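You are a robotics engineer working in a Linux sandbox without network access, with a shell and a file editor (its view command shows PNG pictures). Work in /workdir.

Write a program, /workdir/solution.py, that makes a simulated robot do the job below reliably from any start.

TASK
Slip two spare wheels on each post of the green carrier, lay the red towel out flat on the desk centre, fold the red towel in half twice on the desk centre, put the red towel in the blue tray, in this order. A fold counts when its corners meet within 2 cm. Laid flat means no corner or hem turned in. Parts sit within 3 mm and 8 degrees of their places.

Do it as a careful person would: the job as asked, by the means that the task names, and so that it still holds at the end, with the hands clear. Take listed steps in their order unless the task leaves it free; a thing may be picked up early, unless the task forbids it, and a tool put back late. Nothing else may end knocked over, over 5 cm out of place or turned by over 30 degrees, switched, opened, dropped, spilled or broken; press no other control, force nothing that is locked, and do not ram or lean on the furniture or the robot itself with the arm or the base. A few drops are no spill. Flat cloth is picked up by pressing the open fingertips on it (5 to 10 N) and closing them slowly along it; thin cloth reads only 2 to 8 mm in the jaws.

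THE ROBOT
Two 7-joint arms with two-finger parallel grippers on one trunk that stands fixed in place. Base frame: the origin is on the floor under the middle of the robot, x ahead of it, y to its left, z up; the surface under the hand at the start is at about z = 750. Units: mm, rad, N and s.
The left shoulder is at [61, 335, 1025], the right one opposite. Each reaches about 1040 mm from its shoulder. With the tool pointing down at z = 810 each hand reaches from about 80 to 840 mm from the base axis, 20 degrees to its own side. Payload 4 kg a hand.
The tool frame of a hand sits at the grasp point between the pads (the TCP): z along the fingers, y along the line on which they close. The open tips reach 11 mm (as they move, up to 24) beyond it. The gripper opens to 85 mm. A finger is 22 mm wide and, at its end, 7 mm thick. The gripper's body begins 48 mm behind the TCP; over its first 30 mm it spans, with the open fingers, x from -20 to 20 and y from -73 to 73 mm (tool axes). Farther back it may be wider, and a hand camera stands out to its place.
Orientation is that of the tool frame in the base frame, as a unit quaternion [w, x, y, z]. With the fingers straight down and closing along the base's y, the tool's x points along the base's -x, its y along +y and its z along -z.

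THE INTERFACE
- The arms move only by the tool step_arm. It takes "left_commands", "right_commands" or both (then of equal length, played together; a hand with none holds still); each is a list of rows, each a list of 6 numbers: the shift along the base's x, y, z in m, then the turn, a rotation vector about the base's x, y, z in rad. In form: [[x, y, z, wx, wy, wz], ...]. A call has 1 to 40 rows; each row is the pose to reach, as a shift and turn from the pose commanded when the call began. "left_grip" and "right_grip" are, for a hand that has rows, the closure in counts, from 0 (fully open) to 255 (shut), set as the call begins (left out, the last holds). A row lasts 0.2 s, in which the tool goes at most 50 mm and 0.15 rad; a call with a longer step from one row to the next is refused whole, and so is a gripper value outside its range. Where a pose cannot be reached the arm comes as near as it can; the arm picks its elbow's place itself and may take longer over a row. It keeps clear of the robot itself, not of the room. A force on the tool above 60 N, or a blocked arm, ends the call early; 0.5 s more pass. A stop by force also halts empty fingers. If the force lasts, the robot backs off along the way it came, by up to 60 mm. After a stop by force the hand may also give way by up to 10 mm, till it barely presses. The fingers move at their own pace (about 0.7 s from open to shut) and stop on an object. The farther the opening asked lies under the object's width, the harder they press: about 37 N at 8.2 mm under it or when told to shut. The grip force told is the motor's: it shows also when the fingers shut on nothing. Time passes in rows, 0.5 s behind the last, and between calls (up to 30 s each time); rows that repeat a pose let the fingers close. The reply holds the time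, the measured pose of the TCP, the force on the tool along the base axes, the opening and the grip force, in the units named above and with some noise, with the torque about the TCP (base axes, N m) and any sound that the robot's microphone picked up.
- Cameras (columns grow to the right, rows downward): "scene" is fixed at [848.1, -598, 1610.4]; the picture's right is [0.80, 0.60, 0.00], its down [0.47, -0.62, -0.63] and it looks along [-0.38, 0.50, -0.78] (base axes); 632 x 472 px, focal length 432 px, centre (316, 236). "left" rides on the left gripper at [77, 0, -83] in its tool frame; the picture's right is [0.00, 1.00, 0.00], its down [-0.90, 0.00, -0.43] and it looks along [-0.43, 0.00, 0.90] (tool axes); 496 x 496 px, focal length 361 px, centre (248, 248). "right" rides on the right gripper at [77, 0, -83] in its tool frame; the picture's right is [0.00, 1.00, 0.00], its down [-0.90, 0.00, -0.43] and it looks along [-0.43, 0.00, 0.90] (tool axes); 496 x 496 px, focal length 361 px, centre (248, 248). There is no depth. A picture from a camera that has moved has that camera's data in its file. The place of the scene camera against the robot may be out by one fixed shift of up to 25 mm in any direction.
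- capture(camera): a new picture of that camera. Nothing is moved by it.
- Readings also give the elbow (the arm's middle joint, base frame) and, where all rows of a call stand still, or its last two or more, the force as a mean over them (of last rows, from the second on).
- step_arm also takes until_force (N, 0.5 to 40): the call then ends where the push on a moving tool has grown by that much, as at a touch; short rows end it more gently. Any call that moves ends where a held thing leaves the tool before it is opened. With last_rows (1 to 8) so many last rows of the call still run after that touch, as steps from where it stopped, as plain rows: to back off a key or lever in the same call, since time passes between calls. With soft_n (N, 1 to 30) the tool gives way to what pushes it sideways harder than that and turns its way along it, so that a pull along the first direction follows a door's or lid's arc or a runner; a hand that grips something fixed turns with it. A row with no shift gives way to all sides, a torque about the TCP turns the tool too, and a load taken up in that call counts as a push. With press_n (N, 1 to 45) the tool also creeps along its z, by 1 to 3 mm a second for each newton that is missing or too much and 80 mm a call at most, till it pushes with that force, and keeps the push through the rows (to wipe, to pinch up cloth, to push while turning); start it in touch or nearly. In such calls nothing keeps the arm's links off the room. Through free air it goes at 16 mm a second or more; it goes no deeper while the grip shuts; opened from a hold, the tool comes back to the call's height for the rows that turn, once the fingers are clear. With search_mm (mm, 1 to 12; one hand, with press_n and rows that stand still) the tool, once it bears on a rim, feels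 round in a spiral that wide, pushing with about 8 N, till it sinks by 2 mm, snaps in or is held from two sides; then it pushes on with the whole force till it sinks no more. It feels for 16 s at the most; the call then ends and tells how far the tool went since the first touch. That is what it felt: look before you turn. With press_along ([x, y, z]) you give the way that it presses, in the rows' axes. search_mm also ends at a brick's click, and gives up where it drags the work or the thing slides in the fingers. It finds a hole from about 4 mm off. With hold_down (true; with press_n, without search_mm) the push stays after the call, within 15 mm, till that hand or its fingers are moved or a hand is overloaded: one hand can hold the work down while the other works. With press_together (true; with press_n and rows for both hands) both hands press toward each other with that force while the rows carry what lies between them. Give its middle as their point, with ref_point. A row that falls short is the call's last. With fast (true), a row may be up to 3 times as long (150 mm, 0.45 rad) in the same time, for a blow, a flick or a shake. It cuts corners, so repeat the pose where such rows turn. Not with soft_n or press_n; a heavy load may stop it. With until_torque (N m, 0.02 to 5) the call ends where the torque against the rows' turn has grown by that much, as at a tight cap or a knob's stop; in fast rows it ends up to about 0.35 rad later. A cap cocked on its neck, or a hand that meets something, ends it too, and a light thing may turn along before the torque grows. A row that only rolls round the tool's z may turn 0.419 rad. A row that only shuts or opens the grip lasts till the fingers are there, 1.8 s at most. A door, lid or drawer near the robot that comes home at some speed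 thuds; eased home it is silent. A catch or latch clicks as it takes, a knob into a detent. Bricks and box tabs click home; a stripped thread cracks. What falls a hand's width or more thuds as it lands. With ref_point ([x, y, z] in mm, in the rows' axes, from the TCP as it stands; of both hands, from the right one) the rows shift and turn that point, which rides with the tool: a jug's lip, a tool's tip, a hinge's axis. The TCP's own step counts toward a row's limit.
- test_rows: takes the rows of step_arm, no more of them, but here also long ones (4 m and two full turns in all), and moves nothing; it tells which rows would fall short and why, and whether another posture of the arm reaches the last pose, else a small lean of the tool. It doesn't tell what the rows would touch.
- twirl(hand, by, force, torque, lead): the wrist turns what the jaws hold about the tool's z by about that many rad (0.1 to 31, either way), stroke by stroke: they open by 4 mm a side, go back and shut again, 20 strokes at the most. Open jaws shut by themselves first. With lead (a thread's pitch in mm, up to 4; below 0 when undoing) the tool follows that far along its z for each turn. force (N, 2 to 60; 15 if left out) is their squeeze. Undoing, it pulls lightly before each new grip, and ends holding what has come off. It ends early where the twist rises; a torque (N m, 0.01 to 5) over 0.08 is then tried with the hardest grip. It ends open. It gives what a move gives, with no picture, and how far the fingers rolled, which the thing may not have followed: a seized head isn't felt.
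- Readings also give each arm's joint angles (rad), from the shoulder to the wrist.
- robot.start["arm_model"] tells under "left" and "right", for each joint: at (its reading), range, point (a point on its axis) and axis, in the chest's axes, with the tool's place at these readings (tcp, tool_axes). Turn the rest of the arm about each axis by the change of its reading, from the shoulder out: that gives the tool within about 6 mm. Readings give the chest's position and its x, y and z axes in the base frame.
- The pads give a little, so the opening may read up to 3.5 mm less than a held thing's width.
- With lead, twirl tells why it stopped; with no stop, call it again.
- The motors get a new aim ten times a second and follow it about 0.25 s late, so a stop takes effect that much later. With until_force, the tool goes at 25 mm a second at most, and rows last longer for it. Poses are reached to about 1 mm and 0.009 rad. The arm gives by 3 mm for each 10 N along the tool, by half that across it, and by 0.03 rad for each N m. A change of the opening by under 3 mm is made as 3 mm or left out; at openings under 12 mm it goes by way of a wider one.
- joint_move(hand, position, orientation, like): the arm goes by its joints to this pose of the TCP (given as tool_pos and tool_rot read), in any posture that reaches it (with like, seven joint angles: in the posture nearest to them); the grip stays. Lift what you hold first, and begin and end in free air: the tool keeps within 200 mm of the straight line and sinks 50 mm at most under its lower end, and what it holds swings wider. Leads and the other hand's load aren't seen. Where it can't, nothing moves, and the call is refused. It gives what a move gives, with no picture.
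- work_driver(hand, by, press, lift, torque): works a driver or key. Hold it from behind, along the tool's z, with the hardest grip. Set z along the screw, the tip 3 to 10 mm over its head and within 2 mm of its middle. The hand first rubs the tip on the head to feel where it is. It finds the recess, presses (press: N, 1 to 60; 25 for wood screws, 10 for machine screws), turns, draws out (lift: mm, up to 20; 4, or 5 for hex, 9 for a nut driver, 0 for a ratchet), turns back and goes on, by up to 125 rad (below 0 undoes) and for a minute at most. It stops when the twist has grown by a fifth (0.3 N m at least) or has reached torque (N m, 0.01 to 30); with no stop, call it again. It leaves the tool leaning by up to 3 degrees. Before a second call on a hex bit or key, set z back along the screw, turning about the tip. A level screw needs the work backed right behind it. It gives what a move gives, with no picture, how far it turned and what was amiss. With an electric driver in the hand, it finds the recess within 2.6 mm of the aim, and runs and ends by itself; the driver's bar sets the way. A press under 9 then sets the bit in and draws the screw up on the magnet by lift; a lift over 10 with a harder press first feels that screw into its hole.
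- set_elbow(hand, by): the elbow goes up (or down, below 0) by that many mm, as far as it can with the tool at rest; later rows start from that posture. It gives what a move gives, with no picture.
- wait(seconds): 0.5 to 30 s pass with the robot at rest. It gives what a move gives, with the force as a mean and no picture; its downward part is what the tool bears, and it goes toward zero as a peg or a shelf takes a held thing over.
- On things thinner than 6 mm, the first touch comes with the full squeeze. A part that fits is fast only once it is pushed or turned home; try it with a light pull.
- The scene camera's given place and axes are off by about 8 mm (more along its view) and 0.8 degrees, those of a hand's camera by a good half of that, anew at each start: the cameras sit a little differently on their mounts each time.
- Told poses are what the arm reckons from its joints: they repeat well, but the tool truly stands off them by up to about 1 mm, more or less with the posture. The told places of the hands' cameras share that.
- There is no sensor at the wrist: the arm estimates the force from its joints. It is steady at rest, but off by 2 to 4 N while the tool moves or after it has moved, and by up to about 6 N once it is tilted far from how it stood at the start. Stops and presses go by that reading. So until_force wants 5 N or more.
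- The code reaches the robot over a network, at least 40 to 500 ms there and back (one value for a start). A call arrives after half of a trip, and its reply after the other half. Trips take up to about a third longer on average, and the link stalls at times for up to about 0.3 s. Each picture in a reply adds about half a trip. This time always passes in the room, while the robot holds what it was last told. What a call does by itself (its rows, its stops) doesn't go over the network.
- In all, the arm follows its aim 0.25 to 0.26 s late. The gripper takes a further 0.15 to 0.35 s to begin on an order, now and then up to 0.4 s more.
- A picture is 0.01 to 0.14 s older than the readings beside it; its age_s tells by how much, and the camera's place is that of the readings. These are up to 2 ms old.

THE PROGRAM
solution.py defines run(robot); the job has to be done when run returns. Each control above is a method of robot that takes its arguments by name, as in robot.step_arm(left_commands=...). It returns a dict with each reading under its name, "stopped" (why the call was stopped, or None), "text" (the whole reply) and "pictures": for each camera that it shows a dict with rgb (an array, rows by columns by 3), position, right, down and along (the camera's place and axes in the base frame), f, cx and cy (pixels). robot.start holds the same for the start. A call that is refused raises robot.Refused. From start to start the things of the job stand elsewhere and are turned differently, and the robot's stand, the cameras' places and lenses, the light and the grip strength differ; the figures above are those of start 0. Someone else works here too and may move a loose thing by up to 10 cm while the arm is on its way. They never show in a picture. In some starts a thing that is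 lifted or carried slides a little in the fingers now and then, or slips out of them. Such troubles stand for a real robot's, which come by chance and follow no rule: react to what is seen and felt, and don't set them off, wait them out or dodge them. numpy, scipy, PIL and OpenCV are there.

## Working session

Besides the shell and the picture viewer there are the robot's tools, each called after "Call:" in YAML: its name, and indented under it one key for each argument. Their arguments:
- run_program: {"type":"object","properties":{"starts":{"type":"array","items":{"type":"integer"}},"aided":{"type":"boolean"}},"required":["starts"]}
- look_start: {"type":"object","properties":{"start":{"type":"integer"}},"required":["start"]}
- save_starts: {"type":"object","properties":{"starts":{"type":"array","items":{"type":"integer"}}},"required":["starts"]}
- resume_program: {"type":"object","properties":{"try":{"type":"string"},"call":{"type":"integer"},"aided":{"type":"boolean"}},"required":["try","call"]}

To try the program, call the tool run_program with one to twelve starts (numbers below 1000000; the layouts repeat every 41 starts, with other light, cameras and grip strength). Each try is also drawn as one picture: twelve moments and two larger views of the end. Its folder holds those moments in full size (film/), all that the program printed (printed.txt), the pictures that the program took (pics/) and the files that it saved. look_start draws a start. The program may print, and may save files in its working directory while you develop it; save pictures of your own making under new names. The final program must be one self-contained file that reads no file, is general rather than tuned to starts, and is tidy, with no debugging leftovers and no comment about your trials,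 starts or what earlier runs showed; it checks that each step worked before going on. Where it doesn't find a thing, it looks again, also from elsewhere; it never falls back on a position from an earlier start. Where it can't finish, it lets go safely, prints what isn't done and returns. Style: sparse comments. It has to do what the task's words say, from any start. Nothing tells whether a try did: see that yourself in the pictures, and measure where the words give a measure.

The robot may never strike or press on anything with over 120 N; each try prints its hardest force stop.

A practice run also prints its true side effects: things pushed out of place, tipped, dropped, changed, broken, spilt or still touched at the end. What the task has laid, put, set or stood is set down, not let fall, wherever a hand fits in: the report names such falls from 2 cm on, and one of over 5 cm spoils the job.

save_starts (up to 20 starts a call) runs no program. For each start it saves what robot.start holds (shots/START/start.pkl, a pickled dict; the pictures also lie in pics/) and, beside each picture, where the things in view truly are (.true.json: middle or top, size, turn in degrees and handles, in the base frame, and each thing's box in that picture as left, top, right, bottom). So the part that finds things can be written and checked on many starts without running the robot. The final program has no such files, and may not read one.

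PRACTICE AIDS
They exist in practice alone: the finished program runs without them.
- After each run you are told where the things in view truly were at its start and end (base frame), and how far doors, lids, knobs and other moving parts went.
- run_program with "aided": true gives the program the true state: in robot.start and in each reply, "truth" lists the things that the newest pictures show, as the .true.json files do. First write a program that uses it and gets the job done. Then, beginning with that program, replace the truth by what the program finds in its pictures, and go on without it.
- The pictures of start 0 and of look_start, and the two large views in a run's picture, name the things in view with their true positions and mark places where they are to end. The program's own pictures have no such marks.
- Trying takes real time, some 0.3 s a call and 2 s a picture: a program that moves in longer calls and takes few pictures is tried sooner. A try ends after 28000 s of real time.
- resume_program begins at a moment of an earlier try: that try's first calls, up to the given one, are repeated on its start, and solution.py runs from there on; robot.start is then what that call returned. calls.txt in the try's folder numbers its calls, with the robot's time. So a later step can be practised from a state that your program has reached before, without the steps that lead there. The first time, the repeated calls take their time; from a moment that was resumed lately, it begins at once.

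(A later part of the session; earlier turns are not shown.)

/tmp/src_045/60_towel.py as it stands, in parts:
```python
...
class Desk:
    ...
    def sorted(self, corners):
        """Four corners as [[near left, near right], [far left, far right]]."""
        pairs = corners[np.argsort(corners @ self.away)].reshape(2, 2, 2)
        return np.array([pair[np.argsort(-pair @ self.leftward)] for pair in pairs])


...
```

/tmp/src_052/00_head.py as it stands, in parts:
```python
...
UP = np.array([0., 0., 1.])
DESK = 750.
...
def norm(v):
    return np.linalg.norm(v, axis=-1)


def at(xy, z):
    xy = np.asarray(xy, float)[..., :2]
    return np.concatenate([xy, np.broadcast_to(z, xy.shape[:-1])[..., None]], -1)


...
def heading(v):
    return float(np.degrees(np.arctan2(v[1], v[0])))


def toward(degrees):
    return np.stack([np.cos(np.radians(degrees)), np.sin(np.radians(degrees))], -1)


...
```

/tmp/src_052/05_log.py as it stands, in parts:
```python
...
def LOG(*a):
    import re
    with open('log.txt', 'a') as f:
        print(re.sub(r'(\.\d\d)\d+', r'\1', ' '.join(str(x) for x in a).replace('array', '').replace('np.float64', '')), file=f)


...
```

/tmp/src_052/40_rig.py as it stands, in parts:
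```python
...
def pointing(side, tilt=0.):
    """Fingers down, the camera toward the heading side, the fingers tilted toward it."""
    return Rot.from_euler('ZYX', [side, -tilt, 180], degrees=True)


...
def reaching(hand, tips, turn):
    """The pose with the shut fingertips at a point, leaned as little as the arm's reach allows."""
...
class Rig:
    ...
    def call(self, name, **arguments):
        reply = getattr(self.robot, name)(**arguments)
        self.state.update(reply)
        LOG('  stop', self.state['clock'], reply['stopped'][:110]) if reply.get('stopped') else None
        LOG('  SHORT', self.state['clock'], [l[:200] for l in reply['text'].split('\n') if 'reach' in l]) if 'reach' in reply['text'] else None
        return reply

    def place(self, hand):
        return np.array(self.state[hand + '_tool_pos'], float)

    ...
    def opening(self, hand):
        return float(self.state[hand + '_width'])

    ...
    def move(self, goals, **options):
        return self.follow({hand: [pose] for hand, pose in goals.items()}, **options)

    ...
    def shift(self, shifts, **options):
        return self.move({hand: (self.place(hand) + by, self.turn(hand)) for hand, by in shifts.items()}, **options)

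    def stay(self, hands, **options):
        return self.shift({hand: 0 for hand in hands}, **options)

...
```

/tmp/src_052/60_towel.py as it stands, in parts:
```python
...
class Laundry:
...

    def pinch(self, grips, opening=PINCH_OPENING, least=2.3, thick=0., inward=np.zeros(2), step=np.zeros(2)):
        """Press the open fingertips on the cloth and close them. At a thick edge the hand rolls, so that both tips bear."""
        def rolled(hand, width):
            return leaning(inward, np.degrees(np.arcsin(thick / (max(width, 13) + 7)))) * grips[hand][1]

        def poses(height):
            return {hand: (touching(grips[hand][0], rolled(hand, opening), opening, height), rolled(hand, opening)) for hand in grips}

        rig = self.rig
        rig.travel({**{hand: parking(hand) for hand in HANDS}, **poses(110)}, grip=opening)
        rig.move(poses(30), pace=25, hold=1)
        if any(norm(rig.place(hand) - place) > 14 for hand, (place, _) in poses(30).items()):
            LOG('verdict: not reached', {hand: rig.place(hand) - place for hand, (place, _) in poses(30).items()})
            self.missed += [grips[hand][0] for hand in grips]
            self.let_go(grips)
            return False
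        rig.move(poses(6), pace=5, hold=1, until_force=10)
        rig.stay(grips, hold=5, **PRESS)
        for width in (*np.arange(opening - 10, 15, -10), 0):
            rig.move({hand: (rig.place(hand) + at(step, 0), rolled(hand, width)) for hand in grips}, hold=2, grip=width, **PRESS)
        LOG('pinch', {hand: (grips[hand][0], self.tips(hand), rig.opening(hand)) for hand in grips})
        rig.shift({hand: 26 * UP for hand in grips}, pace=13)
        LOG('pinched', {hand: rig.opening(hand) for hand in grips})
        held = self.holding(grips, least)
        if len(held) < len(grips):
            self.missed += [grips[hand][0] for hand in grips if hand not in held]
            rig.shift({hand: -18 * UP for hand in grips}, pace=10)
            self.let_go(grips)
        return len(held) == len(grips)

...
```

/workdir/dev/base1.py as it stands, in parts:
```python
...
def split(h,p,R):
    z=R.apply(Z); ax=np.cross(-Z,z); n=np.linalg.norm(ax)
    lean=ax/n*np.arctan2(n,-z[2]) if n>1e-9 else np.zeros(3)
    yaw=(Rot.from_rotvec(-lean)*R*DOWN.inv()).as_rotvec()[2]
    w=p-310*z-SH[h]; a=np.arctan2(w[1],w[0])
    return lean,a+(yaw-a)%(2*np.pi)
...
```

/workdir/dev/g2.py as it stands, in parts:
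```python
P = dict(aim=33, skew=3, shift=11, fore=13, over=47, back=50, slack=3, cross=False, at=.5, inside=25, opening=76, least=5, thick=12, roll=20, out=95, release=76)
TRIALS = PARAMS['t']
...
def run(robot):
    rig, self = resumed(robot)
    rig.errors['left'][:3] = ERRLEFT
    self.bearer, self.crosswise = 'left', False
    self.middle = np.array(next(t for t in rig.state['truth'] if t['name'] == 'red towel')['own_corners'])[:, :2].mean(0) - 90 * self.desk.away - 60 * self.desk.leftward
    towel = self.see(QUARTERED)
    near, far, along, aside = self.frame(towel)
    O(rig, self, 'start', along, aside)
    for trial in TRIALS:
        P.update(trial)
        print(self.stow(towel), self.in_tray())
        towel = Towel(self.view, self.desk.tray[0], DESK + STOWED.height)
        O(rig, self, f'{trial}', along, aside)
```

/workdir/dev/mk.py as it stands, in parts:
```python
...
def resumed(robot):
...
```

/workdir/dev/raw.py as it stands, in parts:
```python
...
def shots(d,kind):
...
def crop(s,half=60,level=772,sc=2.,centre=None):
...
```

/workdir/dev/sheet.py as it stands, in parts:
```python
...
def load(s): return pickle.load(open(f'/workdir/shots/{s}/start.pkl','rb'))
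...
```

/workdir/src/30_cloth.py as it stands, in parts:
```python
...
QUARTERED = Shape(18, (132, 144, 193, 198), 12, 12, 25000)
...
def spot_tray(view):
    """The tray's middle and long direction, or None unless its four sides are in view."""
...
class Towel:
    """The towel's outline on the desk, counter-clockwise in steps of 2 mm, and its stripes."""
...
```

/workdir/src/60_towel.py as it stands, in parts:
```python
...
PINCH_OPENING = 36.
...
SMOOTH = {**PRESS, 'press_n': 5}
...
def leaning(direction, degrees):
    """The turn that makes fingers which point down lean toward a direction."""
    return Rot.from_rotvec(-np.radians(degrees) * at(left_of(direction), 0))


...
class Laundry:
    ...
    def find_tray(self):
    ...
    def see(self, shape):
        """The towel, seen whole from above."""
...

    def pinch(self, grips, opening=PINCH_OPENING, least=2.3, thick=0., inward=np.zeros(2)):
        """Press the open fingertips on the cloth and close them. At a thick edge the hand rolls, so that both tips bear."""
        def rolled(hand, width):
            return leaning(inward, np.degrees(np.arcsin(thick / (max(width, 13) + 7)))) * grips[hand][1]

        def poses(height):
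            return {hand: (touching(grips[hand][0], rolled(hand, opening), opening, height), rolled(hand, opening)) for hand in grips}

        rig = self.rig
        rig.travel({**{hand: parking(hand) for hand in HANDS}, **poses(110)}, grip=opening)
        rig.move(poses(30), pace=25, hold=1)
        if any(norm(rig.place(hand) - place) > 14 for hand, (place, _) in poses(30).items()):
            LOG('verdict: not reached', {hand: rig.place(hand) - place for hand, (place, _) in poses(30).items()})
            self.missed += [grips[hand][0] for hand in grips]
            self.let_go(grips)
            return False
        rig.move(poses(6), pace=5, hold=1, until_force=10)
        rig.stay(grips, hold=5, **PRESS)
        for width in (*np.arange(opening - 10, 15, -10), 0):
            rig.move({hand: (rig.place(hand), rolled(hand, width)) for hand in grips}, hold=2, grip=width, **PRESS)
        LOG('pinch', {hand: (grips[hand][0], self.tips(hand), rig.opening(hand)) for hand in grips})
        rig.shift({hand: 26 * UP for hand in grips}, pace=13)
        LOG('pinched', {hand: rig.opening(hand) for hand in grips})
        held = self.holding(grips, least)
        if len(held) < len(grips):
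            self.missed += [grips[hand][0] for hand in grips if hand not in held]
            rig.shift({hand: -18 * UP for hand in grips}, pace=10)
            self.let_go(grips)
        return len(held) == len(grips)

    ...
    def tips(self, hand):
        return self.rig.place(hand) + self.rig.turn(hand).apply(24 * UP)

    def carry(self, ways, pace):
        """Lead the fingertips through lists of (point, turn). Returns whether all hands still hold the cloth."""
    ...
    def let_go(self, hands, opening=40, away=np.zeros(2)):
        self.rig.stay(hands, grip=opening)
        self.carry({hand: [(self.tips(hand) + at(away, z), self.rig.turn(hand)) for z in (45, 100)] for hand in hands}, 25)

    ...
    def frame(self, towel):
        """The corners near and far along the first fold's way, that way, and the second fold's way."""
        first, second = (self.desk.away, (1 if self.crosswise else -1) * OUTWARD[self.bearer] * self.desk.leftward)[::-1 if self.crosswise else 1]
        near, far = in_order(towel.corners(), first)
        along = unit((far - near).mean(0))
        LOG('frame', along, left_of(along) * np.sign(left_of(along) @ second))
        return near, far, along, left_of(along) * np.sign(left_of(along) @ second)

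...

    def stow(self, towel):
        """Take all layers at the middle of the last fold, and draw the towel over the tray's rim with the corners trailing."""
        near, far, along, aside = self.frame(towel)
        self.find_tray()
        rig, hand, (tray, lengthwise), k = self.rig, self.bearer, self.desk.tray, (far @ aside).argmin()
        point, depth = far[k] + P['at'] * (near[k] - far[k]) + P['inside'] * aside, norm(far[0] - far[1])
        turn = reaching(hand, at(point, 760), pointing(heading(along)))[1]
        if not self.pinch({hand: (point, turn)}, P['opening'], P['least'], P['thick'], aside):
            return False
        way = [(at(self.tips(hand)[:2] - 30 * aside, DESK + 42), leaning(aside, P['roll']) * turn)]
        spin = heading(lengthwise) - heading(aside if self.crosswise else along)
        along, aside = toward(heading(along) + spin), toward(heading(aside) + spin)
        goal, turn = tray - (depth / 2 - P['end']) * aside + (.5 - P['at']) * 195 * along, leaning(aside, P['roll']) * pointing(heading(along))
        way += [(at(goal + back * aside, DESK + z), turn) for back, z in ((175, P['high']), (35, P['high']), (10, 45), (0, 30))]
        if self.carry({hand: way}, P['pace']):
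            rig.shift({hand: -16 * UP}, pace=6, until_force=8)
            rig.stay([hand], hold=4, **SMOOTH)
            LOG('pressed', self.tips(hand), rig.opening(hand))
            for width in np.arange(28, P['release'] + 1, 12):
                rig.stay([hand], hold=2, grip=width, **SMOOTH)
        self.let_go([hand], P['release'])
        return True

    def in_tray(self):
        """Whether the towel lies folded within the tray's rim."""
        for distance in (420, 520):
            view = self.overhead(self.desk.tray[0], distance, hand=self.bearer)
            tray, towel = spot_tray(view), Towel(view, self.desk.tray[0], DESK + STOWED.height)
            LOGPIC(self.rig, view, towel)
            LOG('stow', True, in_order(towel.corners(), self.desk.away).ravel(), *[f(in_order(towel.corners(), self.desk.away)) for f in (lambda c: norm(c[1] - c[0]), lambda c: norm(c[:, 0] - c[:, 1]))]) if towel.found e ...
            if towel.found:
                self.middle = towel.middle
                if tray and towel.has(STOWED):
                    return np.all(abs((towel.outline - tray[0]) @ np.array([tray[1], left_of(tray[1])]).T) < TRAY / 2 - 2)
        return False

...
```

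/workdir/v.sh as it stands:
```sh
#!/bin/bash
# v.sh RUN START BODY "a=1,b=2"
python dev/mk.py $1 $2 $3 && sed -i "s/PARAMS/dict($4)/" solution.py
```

```bash
cd /workdir; cat > dev/s.sh <<'EOF'
python dev/sum.py "$@" | sed -E 's/(at|inside|thick|roll|extra|release|high): //g; s/L2,L3,top //' | awk '/^ +\{/{printf "%s", $0; next} {print}' | cut -c1-170 | uniq -w 50
EOF
bash dev/s.sh 056
```

```text
== 54  rounds 2
   f1 target [-2,11] source [9,13] jaws 4 4 dims [202,197,279,280]
   seco MAX 27 jaws 7 9 [[-1,11],[14,23],[6,15]] z [3,8,13,31] dims [195,201,143,144] rounds 2222
   f1 target [-5,10] source [3,14] jaws 4 4 dims [187,184,278,283]
  SHORT 397.5 ['left  the arm would meet the other arm; short by 22.0 mm and 0.03 rad)']
   seco MAX 28 jaws 6 10 [[-2,12],[6,27],[2,21]] z [3,7,7,27] dims [203,194,146,145] : fold let go 
  rounds 222 unfinished
== 55  rounds 222
   f1 target [-5,13] source [9,18] jaws 4 6 dims [199,194,282,286]
   seco MAX 16 jaws 7 14 [[-6,15],[6,7],[-1,8]] z [3,7,15,30] dims [190,187,138,139]
  {0.5, 31, 10, 55, 52}   stow MAX 26 jaws 14 [[-10,-13],[4,-21],[-1,-26]] z [7,13,19,33] dims [188,185,136,145] rounds 2222
   f1 target [-24,14] source [-23,17] jaws 4 4 dims [204,206,280,273] 
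== 56  rounds 22
   f1 target [-3,12] source [2,14] jaws 5 4 dims [184,187,279,285]
   seco MAX 19 jaws 14 14 [[-3,11],[11,11],[9,-3]] z [3,8,18,30] dims [199,202,137,144]
  {0.5, 25, 10, 55, 52}   stow MAX 31 jaws 17 [[-3,-3],[14,-10],[15,-27]] z [43,49,60,55] dims [192,225,130,125]
   stow MAX 31 jaws 17 [[-3,-3],[14,-10],[15,-27]] z [43,49,60,55] dims [192,220,130,124]
  SHORT 262.8 ['right  the arm would meet the other arm; short by 13.0 mm and 0.05 rad)']
  SHORT 284.6 ['left  the arm would meet the other arm; short by 9.0 mm and 0.0 rad)']
  SHORT 285.4 ['left  the arm would meet the other arm; short by 23.0 mm and 0.07 rad)']
  SHORT 286.2 ['left  the arm would meet the other arm; short by 24.0 mm and 0.05 rad)']
  SHORT 288.4 ['left  the arm would meet the other arm; short by 21.0 mm and 0.0 rad)']
  SHORT 301.0 ['right  the arm would meet the other arm; short by 28.0 mm and 0.03 rad)'] rounds l222
   f1 target [-7,17] source [9,20] jaws 4 4 dims [179,188,282,294]
   seco MAX 18 jaws 7 12 [[-8,16],[9,12],[0,12]] z [8,5,12,33] dims [201,199,136,138]
  {0.5, 31, 25, 70, 76}   stow MAX 22 jaws 16 [[8,-3],[22,-5],[16,-4]] z [9,12,18,34] dims [207,197,135,128] 
== 57  rounds 22
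   f1 target [-2,9] source [5,14] jaws 4 5 dims [184,188,278,285]
   seco MAX 17 jaws 7 13 [[-1,9],[9,14],[7,-2]] z [3,8,14,31] dims [197,199,136,149]
  {0.38, 31, 10, 70, 76}   stow MAX 26 jaws 16 [[5,-4],[14,0],[16,-20]] z [7,12,19,32] dims [201,206,136,142]
  SHORT 269.8 ['right  the arm would meet the other arm; short by 23.0 mm and 0.07 rad)'] 
  rounds l2l2l222 unfinished
== 58  rounds 22222
   f1 target [-3,9] source [5,12] jaws 4 4 dims [184,185,278,282]
   seco MAX 19 jaws 7 12 [[0,9],[2,13],[-1,-6]] z [4,9,16,33] dims [196,199,136,148]
  {0.38, 25, 10, 55, 52}   stow MAX 39 jaws 15 [[3,-3],[6,-3],[14,-37]] z [29,34,47,67] dims [192,202,107,139]
   stow MAX 39 jaws 15 [[3,-3],[6,-3],[14,-36]] z [29,34,47,67] dims [191,197,107,138]
  SHORT 398.7 ['right  the arm would meet the other arm; short by 21.0 mm and 0.07 rad)'] rounds l222
   f1 target [-12,9] source [6,12] jaws 4 4 dims [199,192,279,283]
   seco MAX 32 jaws 6 12 [[-3,9],[1,7],[-7,-23]] z [3,12,27,21] dims [185,182,136,149] 
== 59  rounds 22
   f1 target [-1,10] source [2,15] jaws 4 4 dims [183,187,279,282]
   seco MAX 20 jaws 7 11 [[-1,9],[10,17],[7,-2]] z [3,8,11,31] dims [198,198,137,147]
  {0.38, 31, 10, 55, 76}   stow MAX 23 jaws 14 [[4,0],[16,9],[17,-14]] z [35,40,50,50] dims [200,200,116,126]
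   stow MAX 23 jaws 14 [[4,0],[16,9],[17,-14]] z [35,40,50,50] dims [200,197,117,126]
  SHORT 262.1 ['right  the arm would meet the other arm; short by 20.0 mm and 0.07 rad)'] : fold let go rounds ll222
   f1 target [-7,13] source [5,12] jaws 4 4 dims [198,190,278,284]
   seco MAX 28 jaws 7 13 [[0,13],[2,28],[0,14]] z [3,7,12,22] dims [189,183,137,149]
  {0.38, 25, 25, 55, 52}   stow MAX 15 jaws 16 [[4,-3],[9,9],[11,-6]] z [7,13,18,25] dims [189,182,139,141] 
== 60  rounds 22
   f1 target [-2,10] source [2,15] jaws 4 4 dims [183,186,276,281]
   seco MAX 21 jaws 7 9 [[-2,11],[9,19],[9,2]] z [3,8,15,28] dims [199,199,135,147]
  {0.5, 25, 10, 70, 52}   stow MAX 19 jaws 16 [[0,-2],[11,7],[12,-12]] z [7,13,19,32] dims [199,197,139,143] rounds 22
   f1 target [-11,10] source [0,16] jaws 4 4 dims [195,190,279,287]
   seco MAX 19 jaws 7 9 [[-4,11],[3,19],[6,6]] z [3,9,13,20] dims [183,175,137,146] rounds 2222
   f1 target [-13,10] source [1,12] jaws 4 4 dims [198,190,278,281]
   seco MAX 25 jaws 7 9 [[-2,12],[0,25],[1,8]] z [3,8,12,20] dims [190,179,137,149] 
== 61  rounds 22
   f1 target [-3,13] source [2,16] jaws 4 4 dims [184,187,276,288]
   seco MAX 16 jaws 7 8 [[1,13],[4,16],[2,2]] z [3,8,13,30] dims [194,197,136,148]
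  {0.38, 31, 10, 70, 76}   stow MAX 20 jaws 13 [[1,0],[3,3],[6,-17]] z [7,13,19,32] dims [197,198,132,145] rounds 2222
   f1 target [-1,12] source [4,11] jaws 4 4 dims [185,186,280,284]
   seco MAX 16 jaws 8 8 [[-3,11],[5,8],[-1,-5]] z [4,9,14,24] dims [198,198,136,143]
  {0.38, 25, 10, 70, 76}   stow MAX 26 jaws 14 [[-2,4],[11,-2],[12,-18]] z [9,15,20,27] dims [200,195,136,144] 
== 62  rounds 22
   f1 target [-1,9] source [-4,15] jaws 4 4 dims [184,186,276,281]
   seco MAX 13 jaws 7 9 [[-1,9],[6,12],[8,0]] z [3,8,12,28] dims [198,196,137,144]
  {0.38, 25, 25, 70, 52}   stow MAX 40 jaws 10 [[-3,2],[7,-15],[11,-35]] z [7,13,19,33] dims [198,193,133,145] : fold let go 
  rounds 22222222 unfinished
== 63  rounds 22
   f1 target [-3,7] source [3,17] jaws 4 4 dims [186,187,280,287]
   seco MAX 15 jaws 6 8 [[-3,9],[2,10],[0,-5]] z [3,9,14,31] dims [198,196,136,147]
  {0.5, 31, 25, 70, 76}   stow MAX 24 jaws 13 [[-1,2],[4,2],[6,-22]] z [7,13,18,35] dims [200,193,136,140]
  SHORT 274.9 ['right  the arm would meet the other arm; short by 24.0 mm and 0.07 rad)'] rounds l2222
   f1 target [-3,14] source [1,8] jaws 4 4 dims [199,193,282,282]
   seco MAX 26 jaws 7 9 [[-2,11],[7,25],[9,5]] z [3,9,16,32] dims [182,210,131,149] 
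== 64  rounds 22
   first_fold False jaws 4 3 rounds 22
   f1 target [-3,9] source [-1,13] jaws 4 4 dims [184,186,278,281]
   seco MAX 21 jaws 7 8 [[0,9],[9,20],[12,4]] z [3,8,15,27] dims [201,201,137,148]
  {0.5, 31, 25, 55, 52}   stow MAX 22 jaws 14 [[-1,4],[8,15],[15,-7]] z [7,12,19,31] dims [199,200,137,146] rounds 222
   first_fold False jaws 3 4 
== 65  rounds 2
   first_fold False jaws 3 4 rounds 
   f1 target [-2,7] source [-13,14] jaws 4 4 dims [199,194,283,282]
   seco MAX 15 jaws 6 8 [[-1,6],[-1,10],[4,-4]] z [5,11,19,32] dims [179,209,136,144] rounds 22r222
   f1 target [-7,9] source [4,15] jaws 4 4 dims [197,193,281,281]
   seco MAX 22 jaws 6 8 [[-3,10],[4,21],[3,7]] z [3,8,16,22] dims [198,178,140,149] 
```

```bash
cd /workdir/dev; cat > t_cu.py <<'EOF'
from raw import *
import sys,pickle
S=[]
for d in sorted(glob.glob('/workdir/runs/05[156]_start*')):
    S+=shots(d.split('/')[-1],'closeup')
pickle.dump(S,open('/tmp/cu.pkl','wb'))
print(len(S), sum('tray' in s['line'] for s in S))
EOF
python t_cu.py; cat > t_cu2.py <<'EOF'
from raw import *
import pickle,sys
S=[s for s in pickle.load(open('/tmp/cu.pkl','rb')) if s['name'].startswith(sys.argv[1]) and sys.argv[2] in s['line']][:24]
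ims=[crop(s,55,772,2.) for s in S]
ims+=[0*ims[0]]*(-len(ims)%6)
cv2.imwrite('/workdir/v/a.png',np.vstack([np.hstack(ims[i:i+6]) for i in range(0,len(ims),6)])[...,::-1])
EOF
python t_cu2.py 051 tray
```

```text
95 47
```

View /workdir/v/a.png

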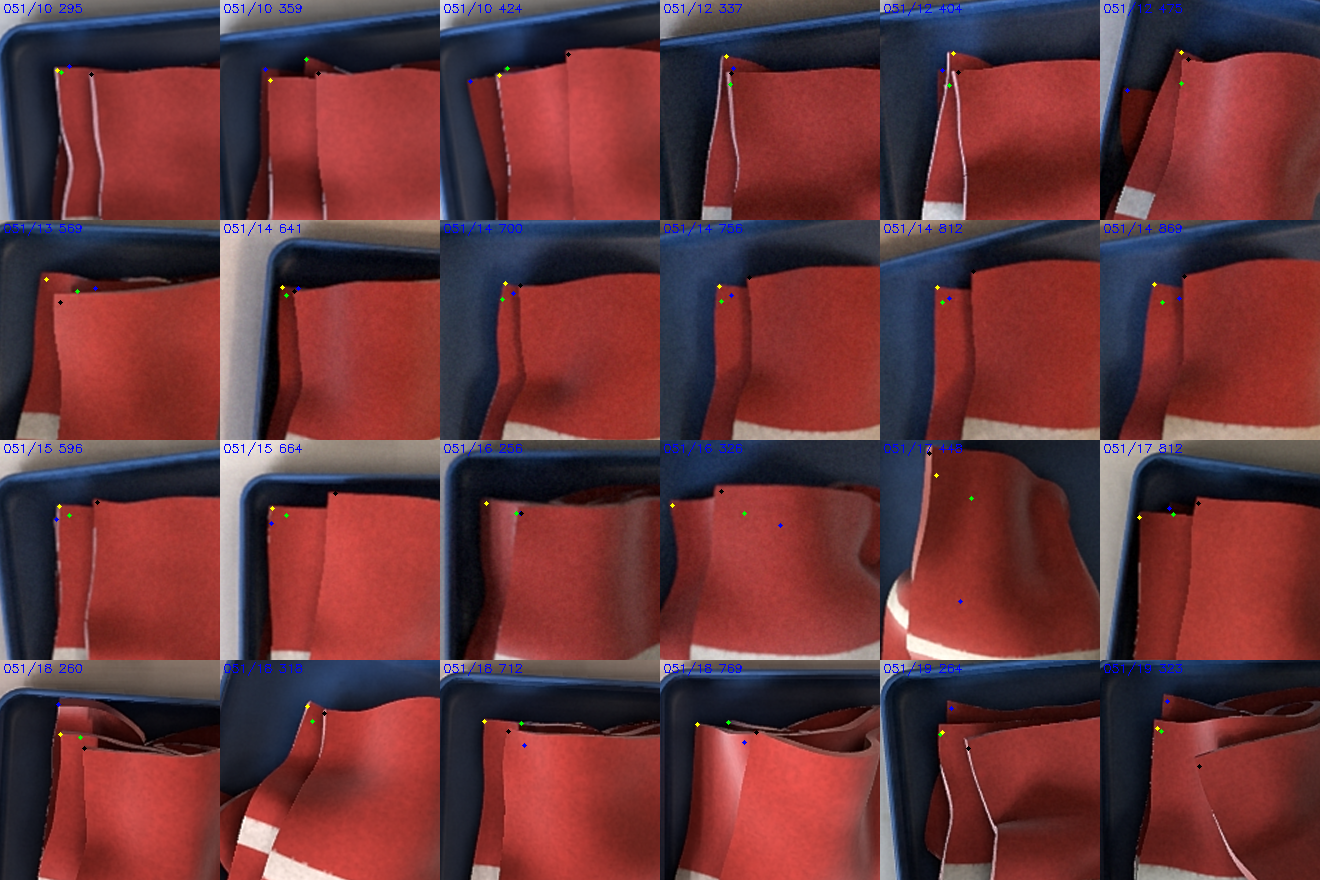

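```bash
cd /workdir; for r in 049 050 051 055 056; do python dev/sum.py $r | grep -E '(seco|stow) MAX' | uniq -w 60 | sed "s/^ */$r /"; done > /tmp/all.txt; python - <<'EOF'
import re,ast,numpy as np
rows=[]
for l in open('/tmp/all.txt'):
    r,kind=l.split()[:2]
    if kind=='stow' and r>'052': continue
    R=np.array([[0,0]]+ast.literal_eval(re.search(r'top (\[\[.*?\]\])',l).group(1)),float)
    dims=ast.literal_eval(re.search(r'dims (\[.*?\])',l).group(1)); jaws=re.search(r'jaws ([\d ]+)',l).group(1).split()
    vis=[k for k in range(4) if not any((R[k]<=R[j]+2).all() for j in range(k+1,4))]
    D=lambda A:np.linalg.norm(A[:,None]-A,axis=2).max()
    rows.append((kind,D(R),D(R[vis]),R,dims,jaws,r))
for kind in ('seco','stow'):
    X=[r for r in rows if r[0]==kind]
    print(kind,len(X),'true<=20:',sum(r[1]<=20 for r in X),'vis<=18:',sum(r[2]<=18 for r in X))
    for r in X:
        if r[2]<=19 and r[1]>20: print('  ',r[6],'%.0f %.0f'%r[1:3],r[3][1:].astype(int).tolist(),r[4],r[5])
EOF
```

```text
seco 88 true<=20: 49 vis<=18: 51
   050 27 17 [[-17, 0], [1, 20], [8, 4]] [202, 202, 152, 133] ['12']
   051 25 16 [[-1, 5], [4, 25], [-8, 14]] [192, 204, 143, 148] ['6', '8']
   051 25 15 [[3, 2], [2, 25], [-5, 12]] [194, 205, 138, 149] ['7', '8']
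   051 26 15 [[3, -4], [1, 22], [3, 7]] [192, 202, 141, 150] ['7', '9']
   055 28 16 [[-10, -3], [10, 3], [16, -12]] [204, 203, 135, 141] ['7', '8']
   055 24 15 [[-1, 10], [6, 23], [2, 9]] [202, 196, 134, 147] ['7', '10']
   056 27 11 [[-1, 11], [14, 23], [6, 15]] [195, 201, 143, 144] ['7', '9']
   056 28 7 [[-2, 12], [6, 27], [2, 21]] [203, 194, 146, 145] ['6', '10']
   056 28 14 [[0, 13], [2, 28], [0, 14]] [189, 183, 137, 149] ['7', '13']
   056 21 17 [[-2, 11], [9, 19], [9, 2]] [199, 199, 135, 147] ['7', '9']
   056 25 17 [[-2, 12], [0, 25], [1, 8]] [190, 179, 137, 149] ['7', '9']
   056 22 16 [[0, 9], [9, 20], [12, 4]] [201, 201, 137, 148] ['7', '8']
   056 21 14 [[-3, 10], [4, 21], [3, 7]] [198, 178, 140, 149] ['6', '8']
stow 60 true<=20: 19 vis<=18: 28
   050 49 15 [[37, 2], [49, -1], [48, -8]] [190, 192, 128, 129] ['15']
   050 89 8 [[13, 76], [26, 83], [19, 87]] [199, 203, 136, 96] ['19']
   050 89 9 [[14, 76], [28, 83], [20, 87]] [186, 199, 134, 97] ['19']
   050 81 0 [[3, 70], [-3, 74], [35, 73]] [182, 178, 161, 154] ['14']
   050 80 0 [[3, 70], [-3, 74], [34, 72]] [183, 180, 161, 156] ['14']
   051 74 15 [[47, 55], [53, 52], [55, 42]] [173, 176, 148, 119] ['14']
   051 74 11 [[47, 54], [53, 52], [54, 41]] [174, 175, 150, 119] ['14']
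   051 26 14 [[-2, 9], [4, 26], [-7, 18]] [180, 200, 130, 118] ['16']
   051 80 0 [[56, -3], [64, 15], [78, 18]] [214, 173, 138, 78] ['14']
   051 80 0 [[56, -3], [64, 15], [78, 19]] [211, 174, 138, 75] ['14']
   051 24 13 [[12, 2], [12, 21], [8, 9]] [194, 194, 134, 126] ['20']Traceback (most recent call last):
  File "/workdir/dev/sum.py", line 17, in <module>
    P=last[:,:2]@A.T; k=np.argsort(P[:,0]); n,f=k[:2],k[2:]; f=f[np.argsort(-P[f,1])]; n=n[np.argsort(-P[n,1])]; o=[f[0],n[0],n[1],f[1]]
                 ^
NameError: name 'A' is not defined
```

```bash
cd /workdir; for s in 61 63; do grep -B4 -m1 closeup runs/056_start$s/log.txt | grep look | cut -c1-150; grep -m1 matched runs/056_start$s/log.txt;  grep capture runs/056_start$s/calls.txt | sed -n 12,26p | tr '\n' ';'; echo; grep -m4 drag runs/056_start$s/log.txt; grep '^tray' runs/056_start$s/log.txt | cut -c1-30 | tr '\n' ' '; done
python - <<'EOF'
import cv2,glob,numpy as np
ims=[]
for s in (61,63,56):
    F=sorted(glob.glob(f'/workdir/runs/056_start{s}/pics/*scene.png'),key=lambda f:int(f.split('/')[-1].split('_')[0]))[1:5]
    ims.append(np.hstack([cv2.resize(cv2.imread(f)[190:400,230:500],None,fx=1.25,fy=1.25) for f in F]))
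cv2.imwrite('/workdir/v/a.png',np.vstack(ims))
EOF
```

```text
  look right 212.3 [([[717.0, -184.0, 780.0], [715.0, -182.0, 753.0], [717.0, -195.0, 758.0], [721.0, -197.0, 763.0]], 0.27, 784.0)]
matched [ 0.99 -3.98  0.  ] [0.7  3.76 0.28 0.   0.   0.  ]
26 50.9 s capture;45 98.5 s capture;47 100.3 s capture;65 140.3 s capture;67 142.2 s capture;69 146.4 s capture;79 164.6 s capture;80 165.0 s capture;85 174.6 s capture;97 198.1 s capture;99 200.0 s capture;101 201.2 s capture;105 209.3 s capture;107 212.5 s capture;109 216.6 s capture;
  drag 1 245.1 [535.94 174.54 819.95] [[615.0, 139.0, 772.0], [611.0, 140.0, 753.0], [613.0, 130.0, 755.0], [618.0, 128.0, 760.0]]
  drag 2 247.0 [532.39 243.14 819.65] [[614.0, 188.0, 804.0], [608.0, 173.0, 774.0], [609.0, 171.0, 781.0], [615.0, 171.0, 787.0]]
  drag 3 249.0 [531.13 315.04 819.85] [[612.0, 276.0, 776.0], [607.0, 267.0, 757.0], [609.0, 265.0, 762.0], [613.0, 261.0, 767.0]]
  drag 5 251.6 [528.72 349.14 779.46] [[609.0, 289.0, 782.0], [604.0, 271.0, 757.0], [606.0, 271.0, 764.0], [609.0, 269.0, 769.0]]
tray (([507.55, 294.22]), ([1. tray (([507.51, 294.12]), ([1. tray (([506.38, 308.78]), ([1. tray (([506.32, 308.87]), ([1.   look right 206.4 [([[705.0, -43.0, 781.0], [705.0, -48.0, 753.0], [702.0, -57.0, 759.0], [707.0, -58.0, 764.0]], 0.28, 785.0)]
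matched [-7.3   0.97  0.  ] [-7.34 -0.63 -0.04  0.    0.    0.  ]
26 52.3 s capture;44 93.5 s capture;46 95.5 s capture;64 136.4 s capture;66 141.0 s capture;76 159.9 s capture;77 160.3 s capture;82 169.9 s capture;94 192.4 s capture;96 194.3 s capture;98 195.7 s capture;102 203.4 s capture;104 206.6 s capture;106 210.2 s capture;121 237.4 s capture;
  drag 1 237.2 [564.56 226.17 820.3 ] [[660.0, 201.0, 774.0], [661.0, 198.0, 753.0], [659.0, 189.0, 755.0], [665.0, 188.0, 759.0]]
  drag 2 239.2 [563.22 296.73 819.52] [[664.0, 252.0, 805.0], [662.0, 234.0, 782.0], [660.0, 232.0, 787.0], [666.0, 233.0, 792.0]]
  drag 3 241.1 [563.41 366.73 819.86] [[662.0, 338.0, 779.0], [658.0, 323.0, 757.0], [658.0, 320.0, 762.0], [664.0, 319.0, 767.0]]
  drag 5 243.7 [562.04 401.93 779.72] [[662.0, 351.0, 784.0], [658.0, 329.0, 757.0], [657.0, 328.0, 763.0], [663.0, 328.0, 768.0]]
tray (([562.99, 347.91]), ([1. tray (([563.24, 347.94]), ([1. tray (([563.16, 371.82]), ([1. 
```

View /workdir/v/a.png

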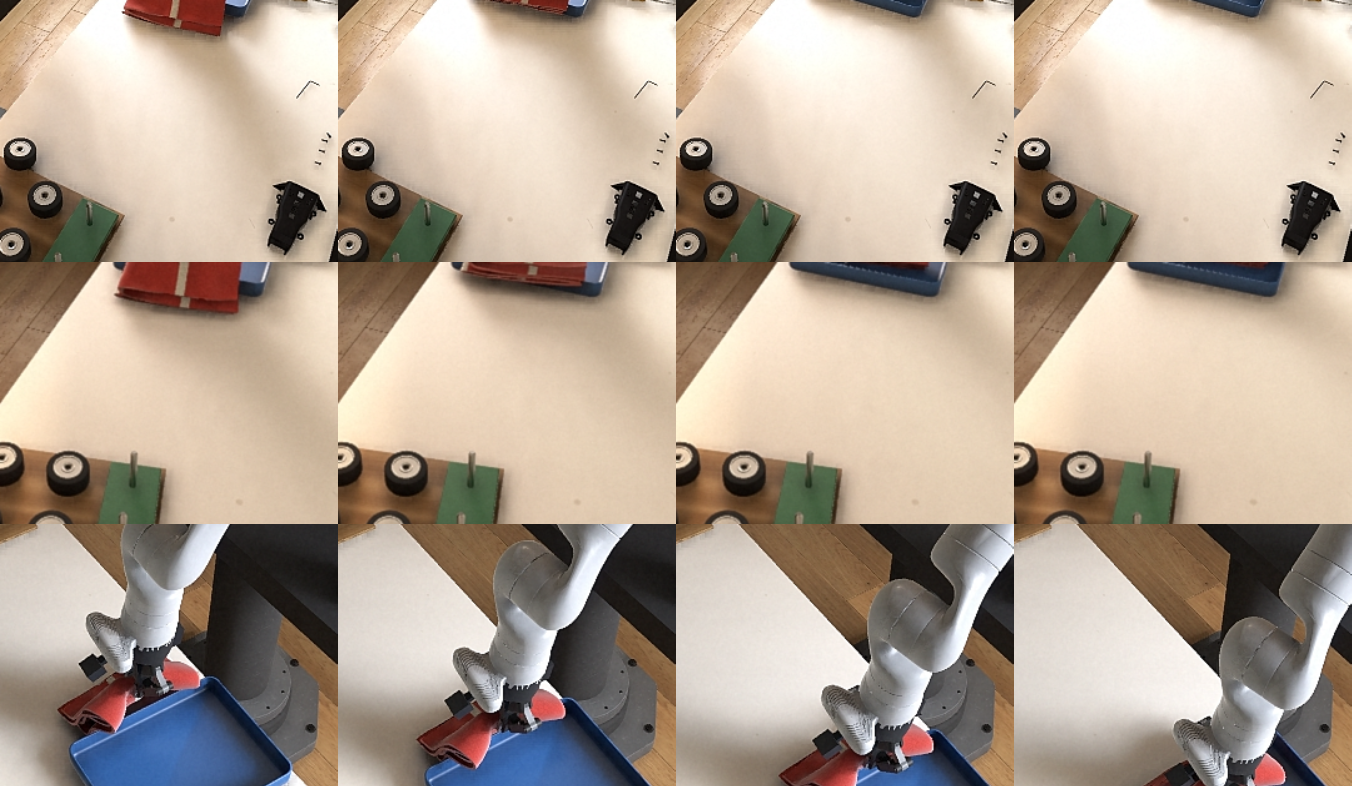

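```bash
cd /workdir; python - <<'EOF'
s=open('src/60_towel.py').read()
a=s.index('    def stow(self, towel):'); b=s.index('    def in_tray(self):')
s=s[:a]+'''    def stow(self, towel):
        """Take all layers at the middle of the last fold, and draw the towel into the tray with the corners trailing."""
        near, far, along, aside = self.frame(towel)
        self.find_tray()
        rig, hand, (tray, lengthwise), k = self.rig, self.bearer, self.desk.tray, (far @ aside).argmin()
        point, depth = far[k] + P['at'] * (near[k] - far[k]) + P['inside'] * aside, norm(far[0] - far[1])
        turn = reaching(hand, at(point, 760), pointing(heading(along)))[1]
        if not self.pinch({hand: (point, turn)}, P['opening'], P['least'], P['thick'], aside, P['anchor'] * aside):
            return False
        way = [(at(self.tips(hand)[:2] - back * aside, DESK + z), leaning(aside, P['roll']) * turn) for back, z in ((10, 60), (30, P['high']))]
        spin = heading(lengthwise) - heading(aside if self.crosswise else along)
        along, aside = toward(heading(along) + spin), toward(heading(aside) + spin)
        goal, turn = tray - (depth / 2 - P['end']) * aside + (.5 - P['at']) * 195 * along, leaning(aside, P['roll']) * pointing(heading(along))
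        way += [(at(goal + back * aside, DESK + z), turn) for back, z in ((175, P['high']), (120, P['high']), (85, 98), (45, 66), (15, 42), (0, 30))]
        if self.carry({hand: way}, P['pace']):
            rig.shift({hand: -16 * UP}, pace=6, until_force=8)
            rig.stay([hand], hold=4, **SMOOTH)
            LOG('pressed', self.tips(hand), rig.opening(hand))
            for width in np.arange(28, P['release'] + 1, 12):
                rig.shift({hand: at(-P['unanchor'] * aside, 0)}, hold=2, grip=width, **SMOOTH)
        self.let_go([hand], P['release'])
        return True

'''+s[b:]
s=s.replace("def pinch(self, grips, opening=PINCH_OPENING, least=2.3, thick=0., inward=np.zeros(2)):","def pinch(self, grips, opening=PINCH_OPENING, least=2.3, thick=0., inward=np.zeros(2), step=np.zeros(2)):")
s=s.replace("rig.move({hand: (rig.place(hand), rolled","rig.move({hand: (rig.place(hand) + at(step, 0), rolled")
open('src/60_towel.py','w').write(s)
s=open('dev/g2.py').read()
s=s.replace("P = dict(aim=33, skew=3, shift=11, fore=13, over=47, back=50, slack=3, cross=False, at=.5, inside=25, opening=76, least=5, thick=12, roll=20, out=95, release=76)",
"P = dict(cross=False, at=.5, inside=25, opening=76, least=5, thick=12, roll=20, end=20, high=115, pace=15, release=64, anchor=0, unanchor=0)")
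s=s.replace("rig.errors['left'][:3] = ERRLEFT","rig.errors['left'][:3] = PARAMS['e']")
s=s.replace("- 60 * self.desk.leftward","+ 60 * self.desk.leftward")
s=s.replace("""        towel = Towel(self.view""","""        print(self.desk.tray[0], spot_tray(self.view))
        towel = Towel(self.view""")
open('dev/g2.py','w').write(s)
EOF
sed -i 's#sed -i "s/PARAMS/dict($4)/"#sed -i "s/PARAMS/dict($4)/g"#' v.sh; ./v.sh 056 63 g2 "e=[-7.3,-.6,0],t=[dict(anchor=2.5,unanchor=0)]"
```

```text
(no output)
```

Call:
resume_program:
  try: "056_start63"
  call: 102
  aided: true

```text
start 63: the program ran to its end; ended at 255 s after 27 calls; force stops 0; side effects: none; picture: runs/057_start63/film.png
truly, at the start (base frame, mm): green wheel carrier middle [627.0, -230.0, 789.0], turned -79.0 degrees; white-rimmed spare wheel middle [469.0, -217.0, 768.0], turned -79.0 degrees; white-rimmed spare wheel middle [485.0, -299.0, 768.0], turned -79.0 degrees; white-rimmed spare wheel middle [546.0, -202.0, 768.0], turned -79.0 degrees; white-rimmed spare wheel middle [562.0, -285.0, 768.0], turned -79.0 degrees; red towel middle [573.0, 74.0, 770.0], its own corners [[566.0, 115.0, 753.0], [469.0, 41.0, 757.0], [680.0, -7.0, 753.0], [563.0, 213.0, 774.0]], 29% lying open; desk centre top [615.0, 60.0, 750.0], turned -90.0 degrees; pit tray top [562.0, 346.0, 754.0], turned -89.0 degrees; small plywood board middle [554.0, -243.0, 753.0], turned -79.0 degrees; blue tray middle [562.0, 346.0, 765.0], turned -89.0 degrees; wheel nut middle [715.0, -365.0, 780.0], turned -70.0 degrees; wheel nut middle [715.0, -410.0, 780.0], turned -120.0 degrees; hub carrier middle [718.0, -364.0, 766.0], turned -70.0 degrees; hub carrier middle [717.0, -412.0, 766.0], turned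 -120.0 degrees; drive shaft middle [778.0, -290.0, 753.0], turned -94.0 degrees; 2 mm black hex key middle [850.0, 175.0, 751.0], turned -102.0 degrees
truly, at the end (base frame, mm): green wheel carrier middle [627.0, -230.0, 789.0], turned -79.0 degrees; white-rimmed spare wheel middle [469.0, -217.0, 768.0], turned -79.0 degrees; white-rimmed spare wheel middle [485.0, -299.0, 768.0], turned -79.0 degrees; white-rimmed spare wheel middle [546.0, -202.0, 768.0], turned -79.0 degrees; white-rimmed spare wheel middle [562.0, -285.0, 768.0], turned -79.0 degrees; red towel middle [564.0, 376.0, 766.0], its own corners [[662.0, 332.0, 785.0], [652.0, 310.0, 757.0], [659.0, 310.0, 763.0], [662.0, 311.0, 768.0]], 27% lying open; desk centre top [615.0, 60.0, 750.0], turned -90.0 degrees; pit tray top [561.0, 361.0, 754.0], turned -89.0 degrees; blue tray middle [561.0, 361.0, 765.0], turned -89.0 degrees; small screwdriver middle [786.0, 414.0, 758.0], turned 7.0 degrees; small plywood board middle [554.0, -243.0, 753.0], turned -79.0 degrees; 3 mm silver hex key middle [762.0, 459.0, 751.0], turned -10.0 degrees
truly, parts that move: tester switch slides from 0 (shut) to 10 (open) mm: 0 at the start, 0 to 0 on the way, 0 at the end; right suspension arm turns from 0 (shut) to 22 (open) degrees: -0 at the start, -0 to -0 on the way, -0 at the end
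start MAX 15 [[-3, 9], [2, 10], [0, -5]] z [3, 9, 14, 31] 785.0 204.8
True True
[563.6  347.66] (array([561.48, 361.12]), array([1., 0.]))
{'anchor': 2.5, 'unanchor': 0} MAX 24 [[7, 0], [10, -1], [10, -22]] z [7, 13, 18, 35] 788.0 255.1
```

```bash
cd /workdir; cat > dev/g3.py <<'EOF'
P = dict(cross=False)
TRIALS = PARAMS['t']


def O(rig, self, tag, along, aside):
    rig.call('capture', camera='scene')
    for t in rig.state['truth']:
        if t['name'] == 'red towel':
            C = np.array(t['own_corners'])
            O.k = getattr(O, 'k', np.argsort(C[:, 2]))
            R = (C[O.k, :2] - C[O.k[0], :2]) @ np.array([along, aside]).T
            print(tag, 'MAX %.0f' % norm(C[:, None, :2] - C[:, :2]).max(), np.round(R[1:]).astype(int).tolist(), 'z', (C[O.k, 2] - 750).astype(int).tolist(), 'bottom at', round(C[O.k[0], :2] @ aside), rig.state['clock'])


def run(robot):
    rig, self = resumed(robot)
    rig.errors['left'][:3] = PARAMS['e']
    self.bearer, self.crosswise, hand = 'left', False, 'left'
    self.middle = np.array(next(t for t in rig.state['truth'] if t['name'] == 'red towel')['own_corners'])[:, :2].mean(0) - 90 * self.desk.away + 60 * self.desk.leftward
    towel = self.see(QUARTERED)
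    near, far, along, aside = self.frame(towel)
    O(rig, self, 'start', along, aside)
    for inside, opening, thick, step, unstep, lift in TRIALS:
        near, far, along, aside = self.frame(towel)
        k = (far @ aside).argmin()
        point = (far[k] + near[k]) / 2 + inside * aside
        turn = reaching(hand, at(point, 760), pointing(heading(along)))[1]
        shift = rig.shift
        rig.shift = lambda *a, **k: None
        ok = self.pinch({hand: (point, turn)}, opening, 5, thick, aside, step=step * aside)
        rig.shift = shift
        O(rig, self, f'  pinched {rig.opening(hand)}', along, aside)
        p = self.tips(hand)[:2]
        self.carry({hand: [(at(p - b * aside, DESK + z), leaning(aside, 20) * turn) for b, z in (((5, 60), (10, 115), (30, 100), (60, 60), (80, 30)) if lift else ((0, 22),))]}, 15)
        rig.shift({hand: -16 * UP}, pace=6, until_force=8)
        rig.stay([hand], hold=4, **SMOOTH)
        O(rig, self, f'  down {rig.opening(hand)}', along, aside)
        for width in np.arange(28, 77, 12):
            rig.shift({hand: at(-unstep * aside, 0)}, hold=2, grip=width, **SMOOTH)
        self.let_go([hand], opening)
        towel = self.see(QUARTERED)
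        O(rig, self, f'{(inside, opening, thick, step, unstep, lift)}', along, aside)
EOF
./v.sh 056 63 g3 "e=[-7.3,-.6,0],t=[(25,76,12,3,3,0),(25,76,12,3,3,1)]"
```

```text
(no output)
```

Call:
resume_program:
  try: "056_start63"
  call: 102
  aided: true

```text
start 63: the program ran to its end; ended at 283 s after 53 calls; force stops 0; side effects: none; picture: runs/058_start63/film.png
truly, at the start (base frame, mm): green wheel carrier middle [627.0, -230.0, 789.0], turned -79.0 degrees; white-rimmed spare wheel middle [469.0, -217.0, 768.0], turned -79.0 degrees; white-rimmed spare wheel middle [485.0, -299.0, 768.0], turned -79.0 degrees; white-rimmed spare wheel middle [546.0, -202.0, 768.0], turned -79.0 degrees; white-rimmed spare wheel middle [562.0, -285.0, 768.0], turned -79.0 degrees; red towel middle [573.0, 74.0, 770.0], its own corners [[566.0, 115.0, 753.0], [469.0, 41.0, 757.0], [680.0, -7.0, 753.0], [563.0, 213.0, 774.0]], 29% lying open; desk centre top [615.0, 60.0, 750.0], turned -90.0 degrees; pit tray top [562.0, 346.0, 754.0], turned -89.0 degrees; small plywood board middle [554.0, -243.0, 753.0], turned -79.0 degrees; blue tray middle [562.0, 346.0, 765.0], turned -89.0 degrees; wheel nut middle [715.0, -365.0, 780.0], turned -70.0 degrees; wheel nut middle [715.0, -410.0, 780.0], turned -120.0 degrees; hub carrier middle [718.0, -364.0, 766.0], turned -70.0 degrees; hub carrier middle [717.0, -412.0, 766.0], turned -120.0 degrees; drive shaft middle [778.0, -290.0, 753.0], turned -94.0 degrees; 2 mm black hex key middle [850.0, 175.0, 751.0], turned -102.0 degrees
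truly, at the end (base frame, mm): green wheel carrier middle [627.0, -230.0, 789.0], turned -79.0 degrees; white-rimmed spare wheel middle [469.0, -217.0, 768.0], turned -79.0 degrees; white-rimmed spare wheel middle [485.0, -299.0, 768.0], turned -79.0 degrees; white-rimmed spare wheel middle [546.0, -202.0, 768.0], turned -79.0 degrees; white-rimmed spare wheel middle [562.0, -285.0, 768.0], turned -79.0 degrees; red towel middle [606.0, 82.0, 764.0], its own corners [[708.0, 43.0, 781.0], [686.0, 25.0, 753.0], [701.0, 28.0, 758.0], [707.0, 21.0, 762.0]], 26% lying open; desk centre top [615.0, 60.0, 750.0], turned -90.0 degrees; pit tray top [562.0, 346.0, 754.0], turned -89.0 degrees; blue tray middle [562.0, 346.0, 765.0], turned -89.0 degrees
truly, parts that move: right suspension arm turns from 0 (shut) to 22 (open) degrees: -0 at the start, -0 to -0 on the way, -0 at the end
start MAX 15 [[-3, 9], [2, 10], [0, -5]] z [3, 9, 14, 31] bottom at 53 204.8
  pinched 13.9 MAX 17 [[-3, 9], [3, 10], [0, -7]] z [3, 8, 14, 31] bottom at 49 223.0
  down 13.5 MAX 17 [[-3, 10], [2, 10], [-1, -7]] z [3, 9, 14, 32] bottom at 51 228.6
(25, 76, 12, 3, 3, 0) MAX 18 [[-3, 10], [2, 10], [-1, -8]] z [3, 9, 14, 32] bottom at 59 242.3
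  pinched 13.9 MAX 19 [[-3, 9], [3, 9], [0, -10]] z [3, 9, 14, 32] bottom at 81 262.3
  down 13.2 MAX 28 [[14, -3], [20, 3], [21, -19]] z [3, 8, 13, 30] bottom at 3 269.7
(25, 76, 12, 3, 3, 1) MAX 28 [[15, -2], [21, 5], [23, -17]] z [3, 8, 12, 31] bottom at 2 282.6
```

```bash
cd /workdir; python - <<'EOF'
s=open('dev/g3.py').read()
a=s.index('    for inside, opening')
s=s[:a]+'''    for inside, opening, thick, step, unstep, part, roll in TRIALS:
        near, far, along, aside = self.frame(towel)
        k = (far @ aside).argmin()
        point = near[k] + part * (near[1 - k] - near[k]) + inside * along
        turn = reaching(hand, at(point, 760), pointing(heading(aside)))[1]
        ok = self.pinch({hand: (point, turn)}, opening, 5, thick, along, step=step * along)
        O(rig, self, f'  pinched {rig.opening(hand)}', along, aside)
        p = self.tips(hand)[:2]
        go = lambda steps: self.carry({hand: [(at(p + b * along, DESK + z), leaning(along, roll) * turn) for b, z in steps]}, 20)
        go(((20, 70), (60, 125), (140, 200)))
        O(rig, self, f'  hung {rig.opening(hand)}', along, aside)
        go(((140, 158), (95, 142), (55, 112), (20, 68), (0, 30)))
        rig.shift({hand: -16 * UP}, pace=6, until_force=8)
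        rig.stay([hand], hold=4, **SMOOTH)
        O(rig, self, f'  down {rig.opening(hand)}', along, aside)
        for width in np.arange(28, 77, 12):
            rig.shift({hand: at(-unstep * along, 0)}, hold=2, grip=width, **SMOOTH)
        self.let_go([hand], opening)
        towel = self.see(QUARTERED)
        O(rig, self, f'{(inside, opening, thick, step, unstep, part, roll)}', along, aside)
'''
open('dev/h1.py','w').write(s)
EOF
./v.sh 056 63 h1 "e=[-7.3,-.6,0],t=[(25,76,12,3,3,.5,20),(25,76,12,3,3,.5,20)]"
```

```text
(no output)
```

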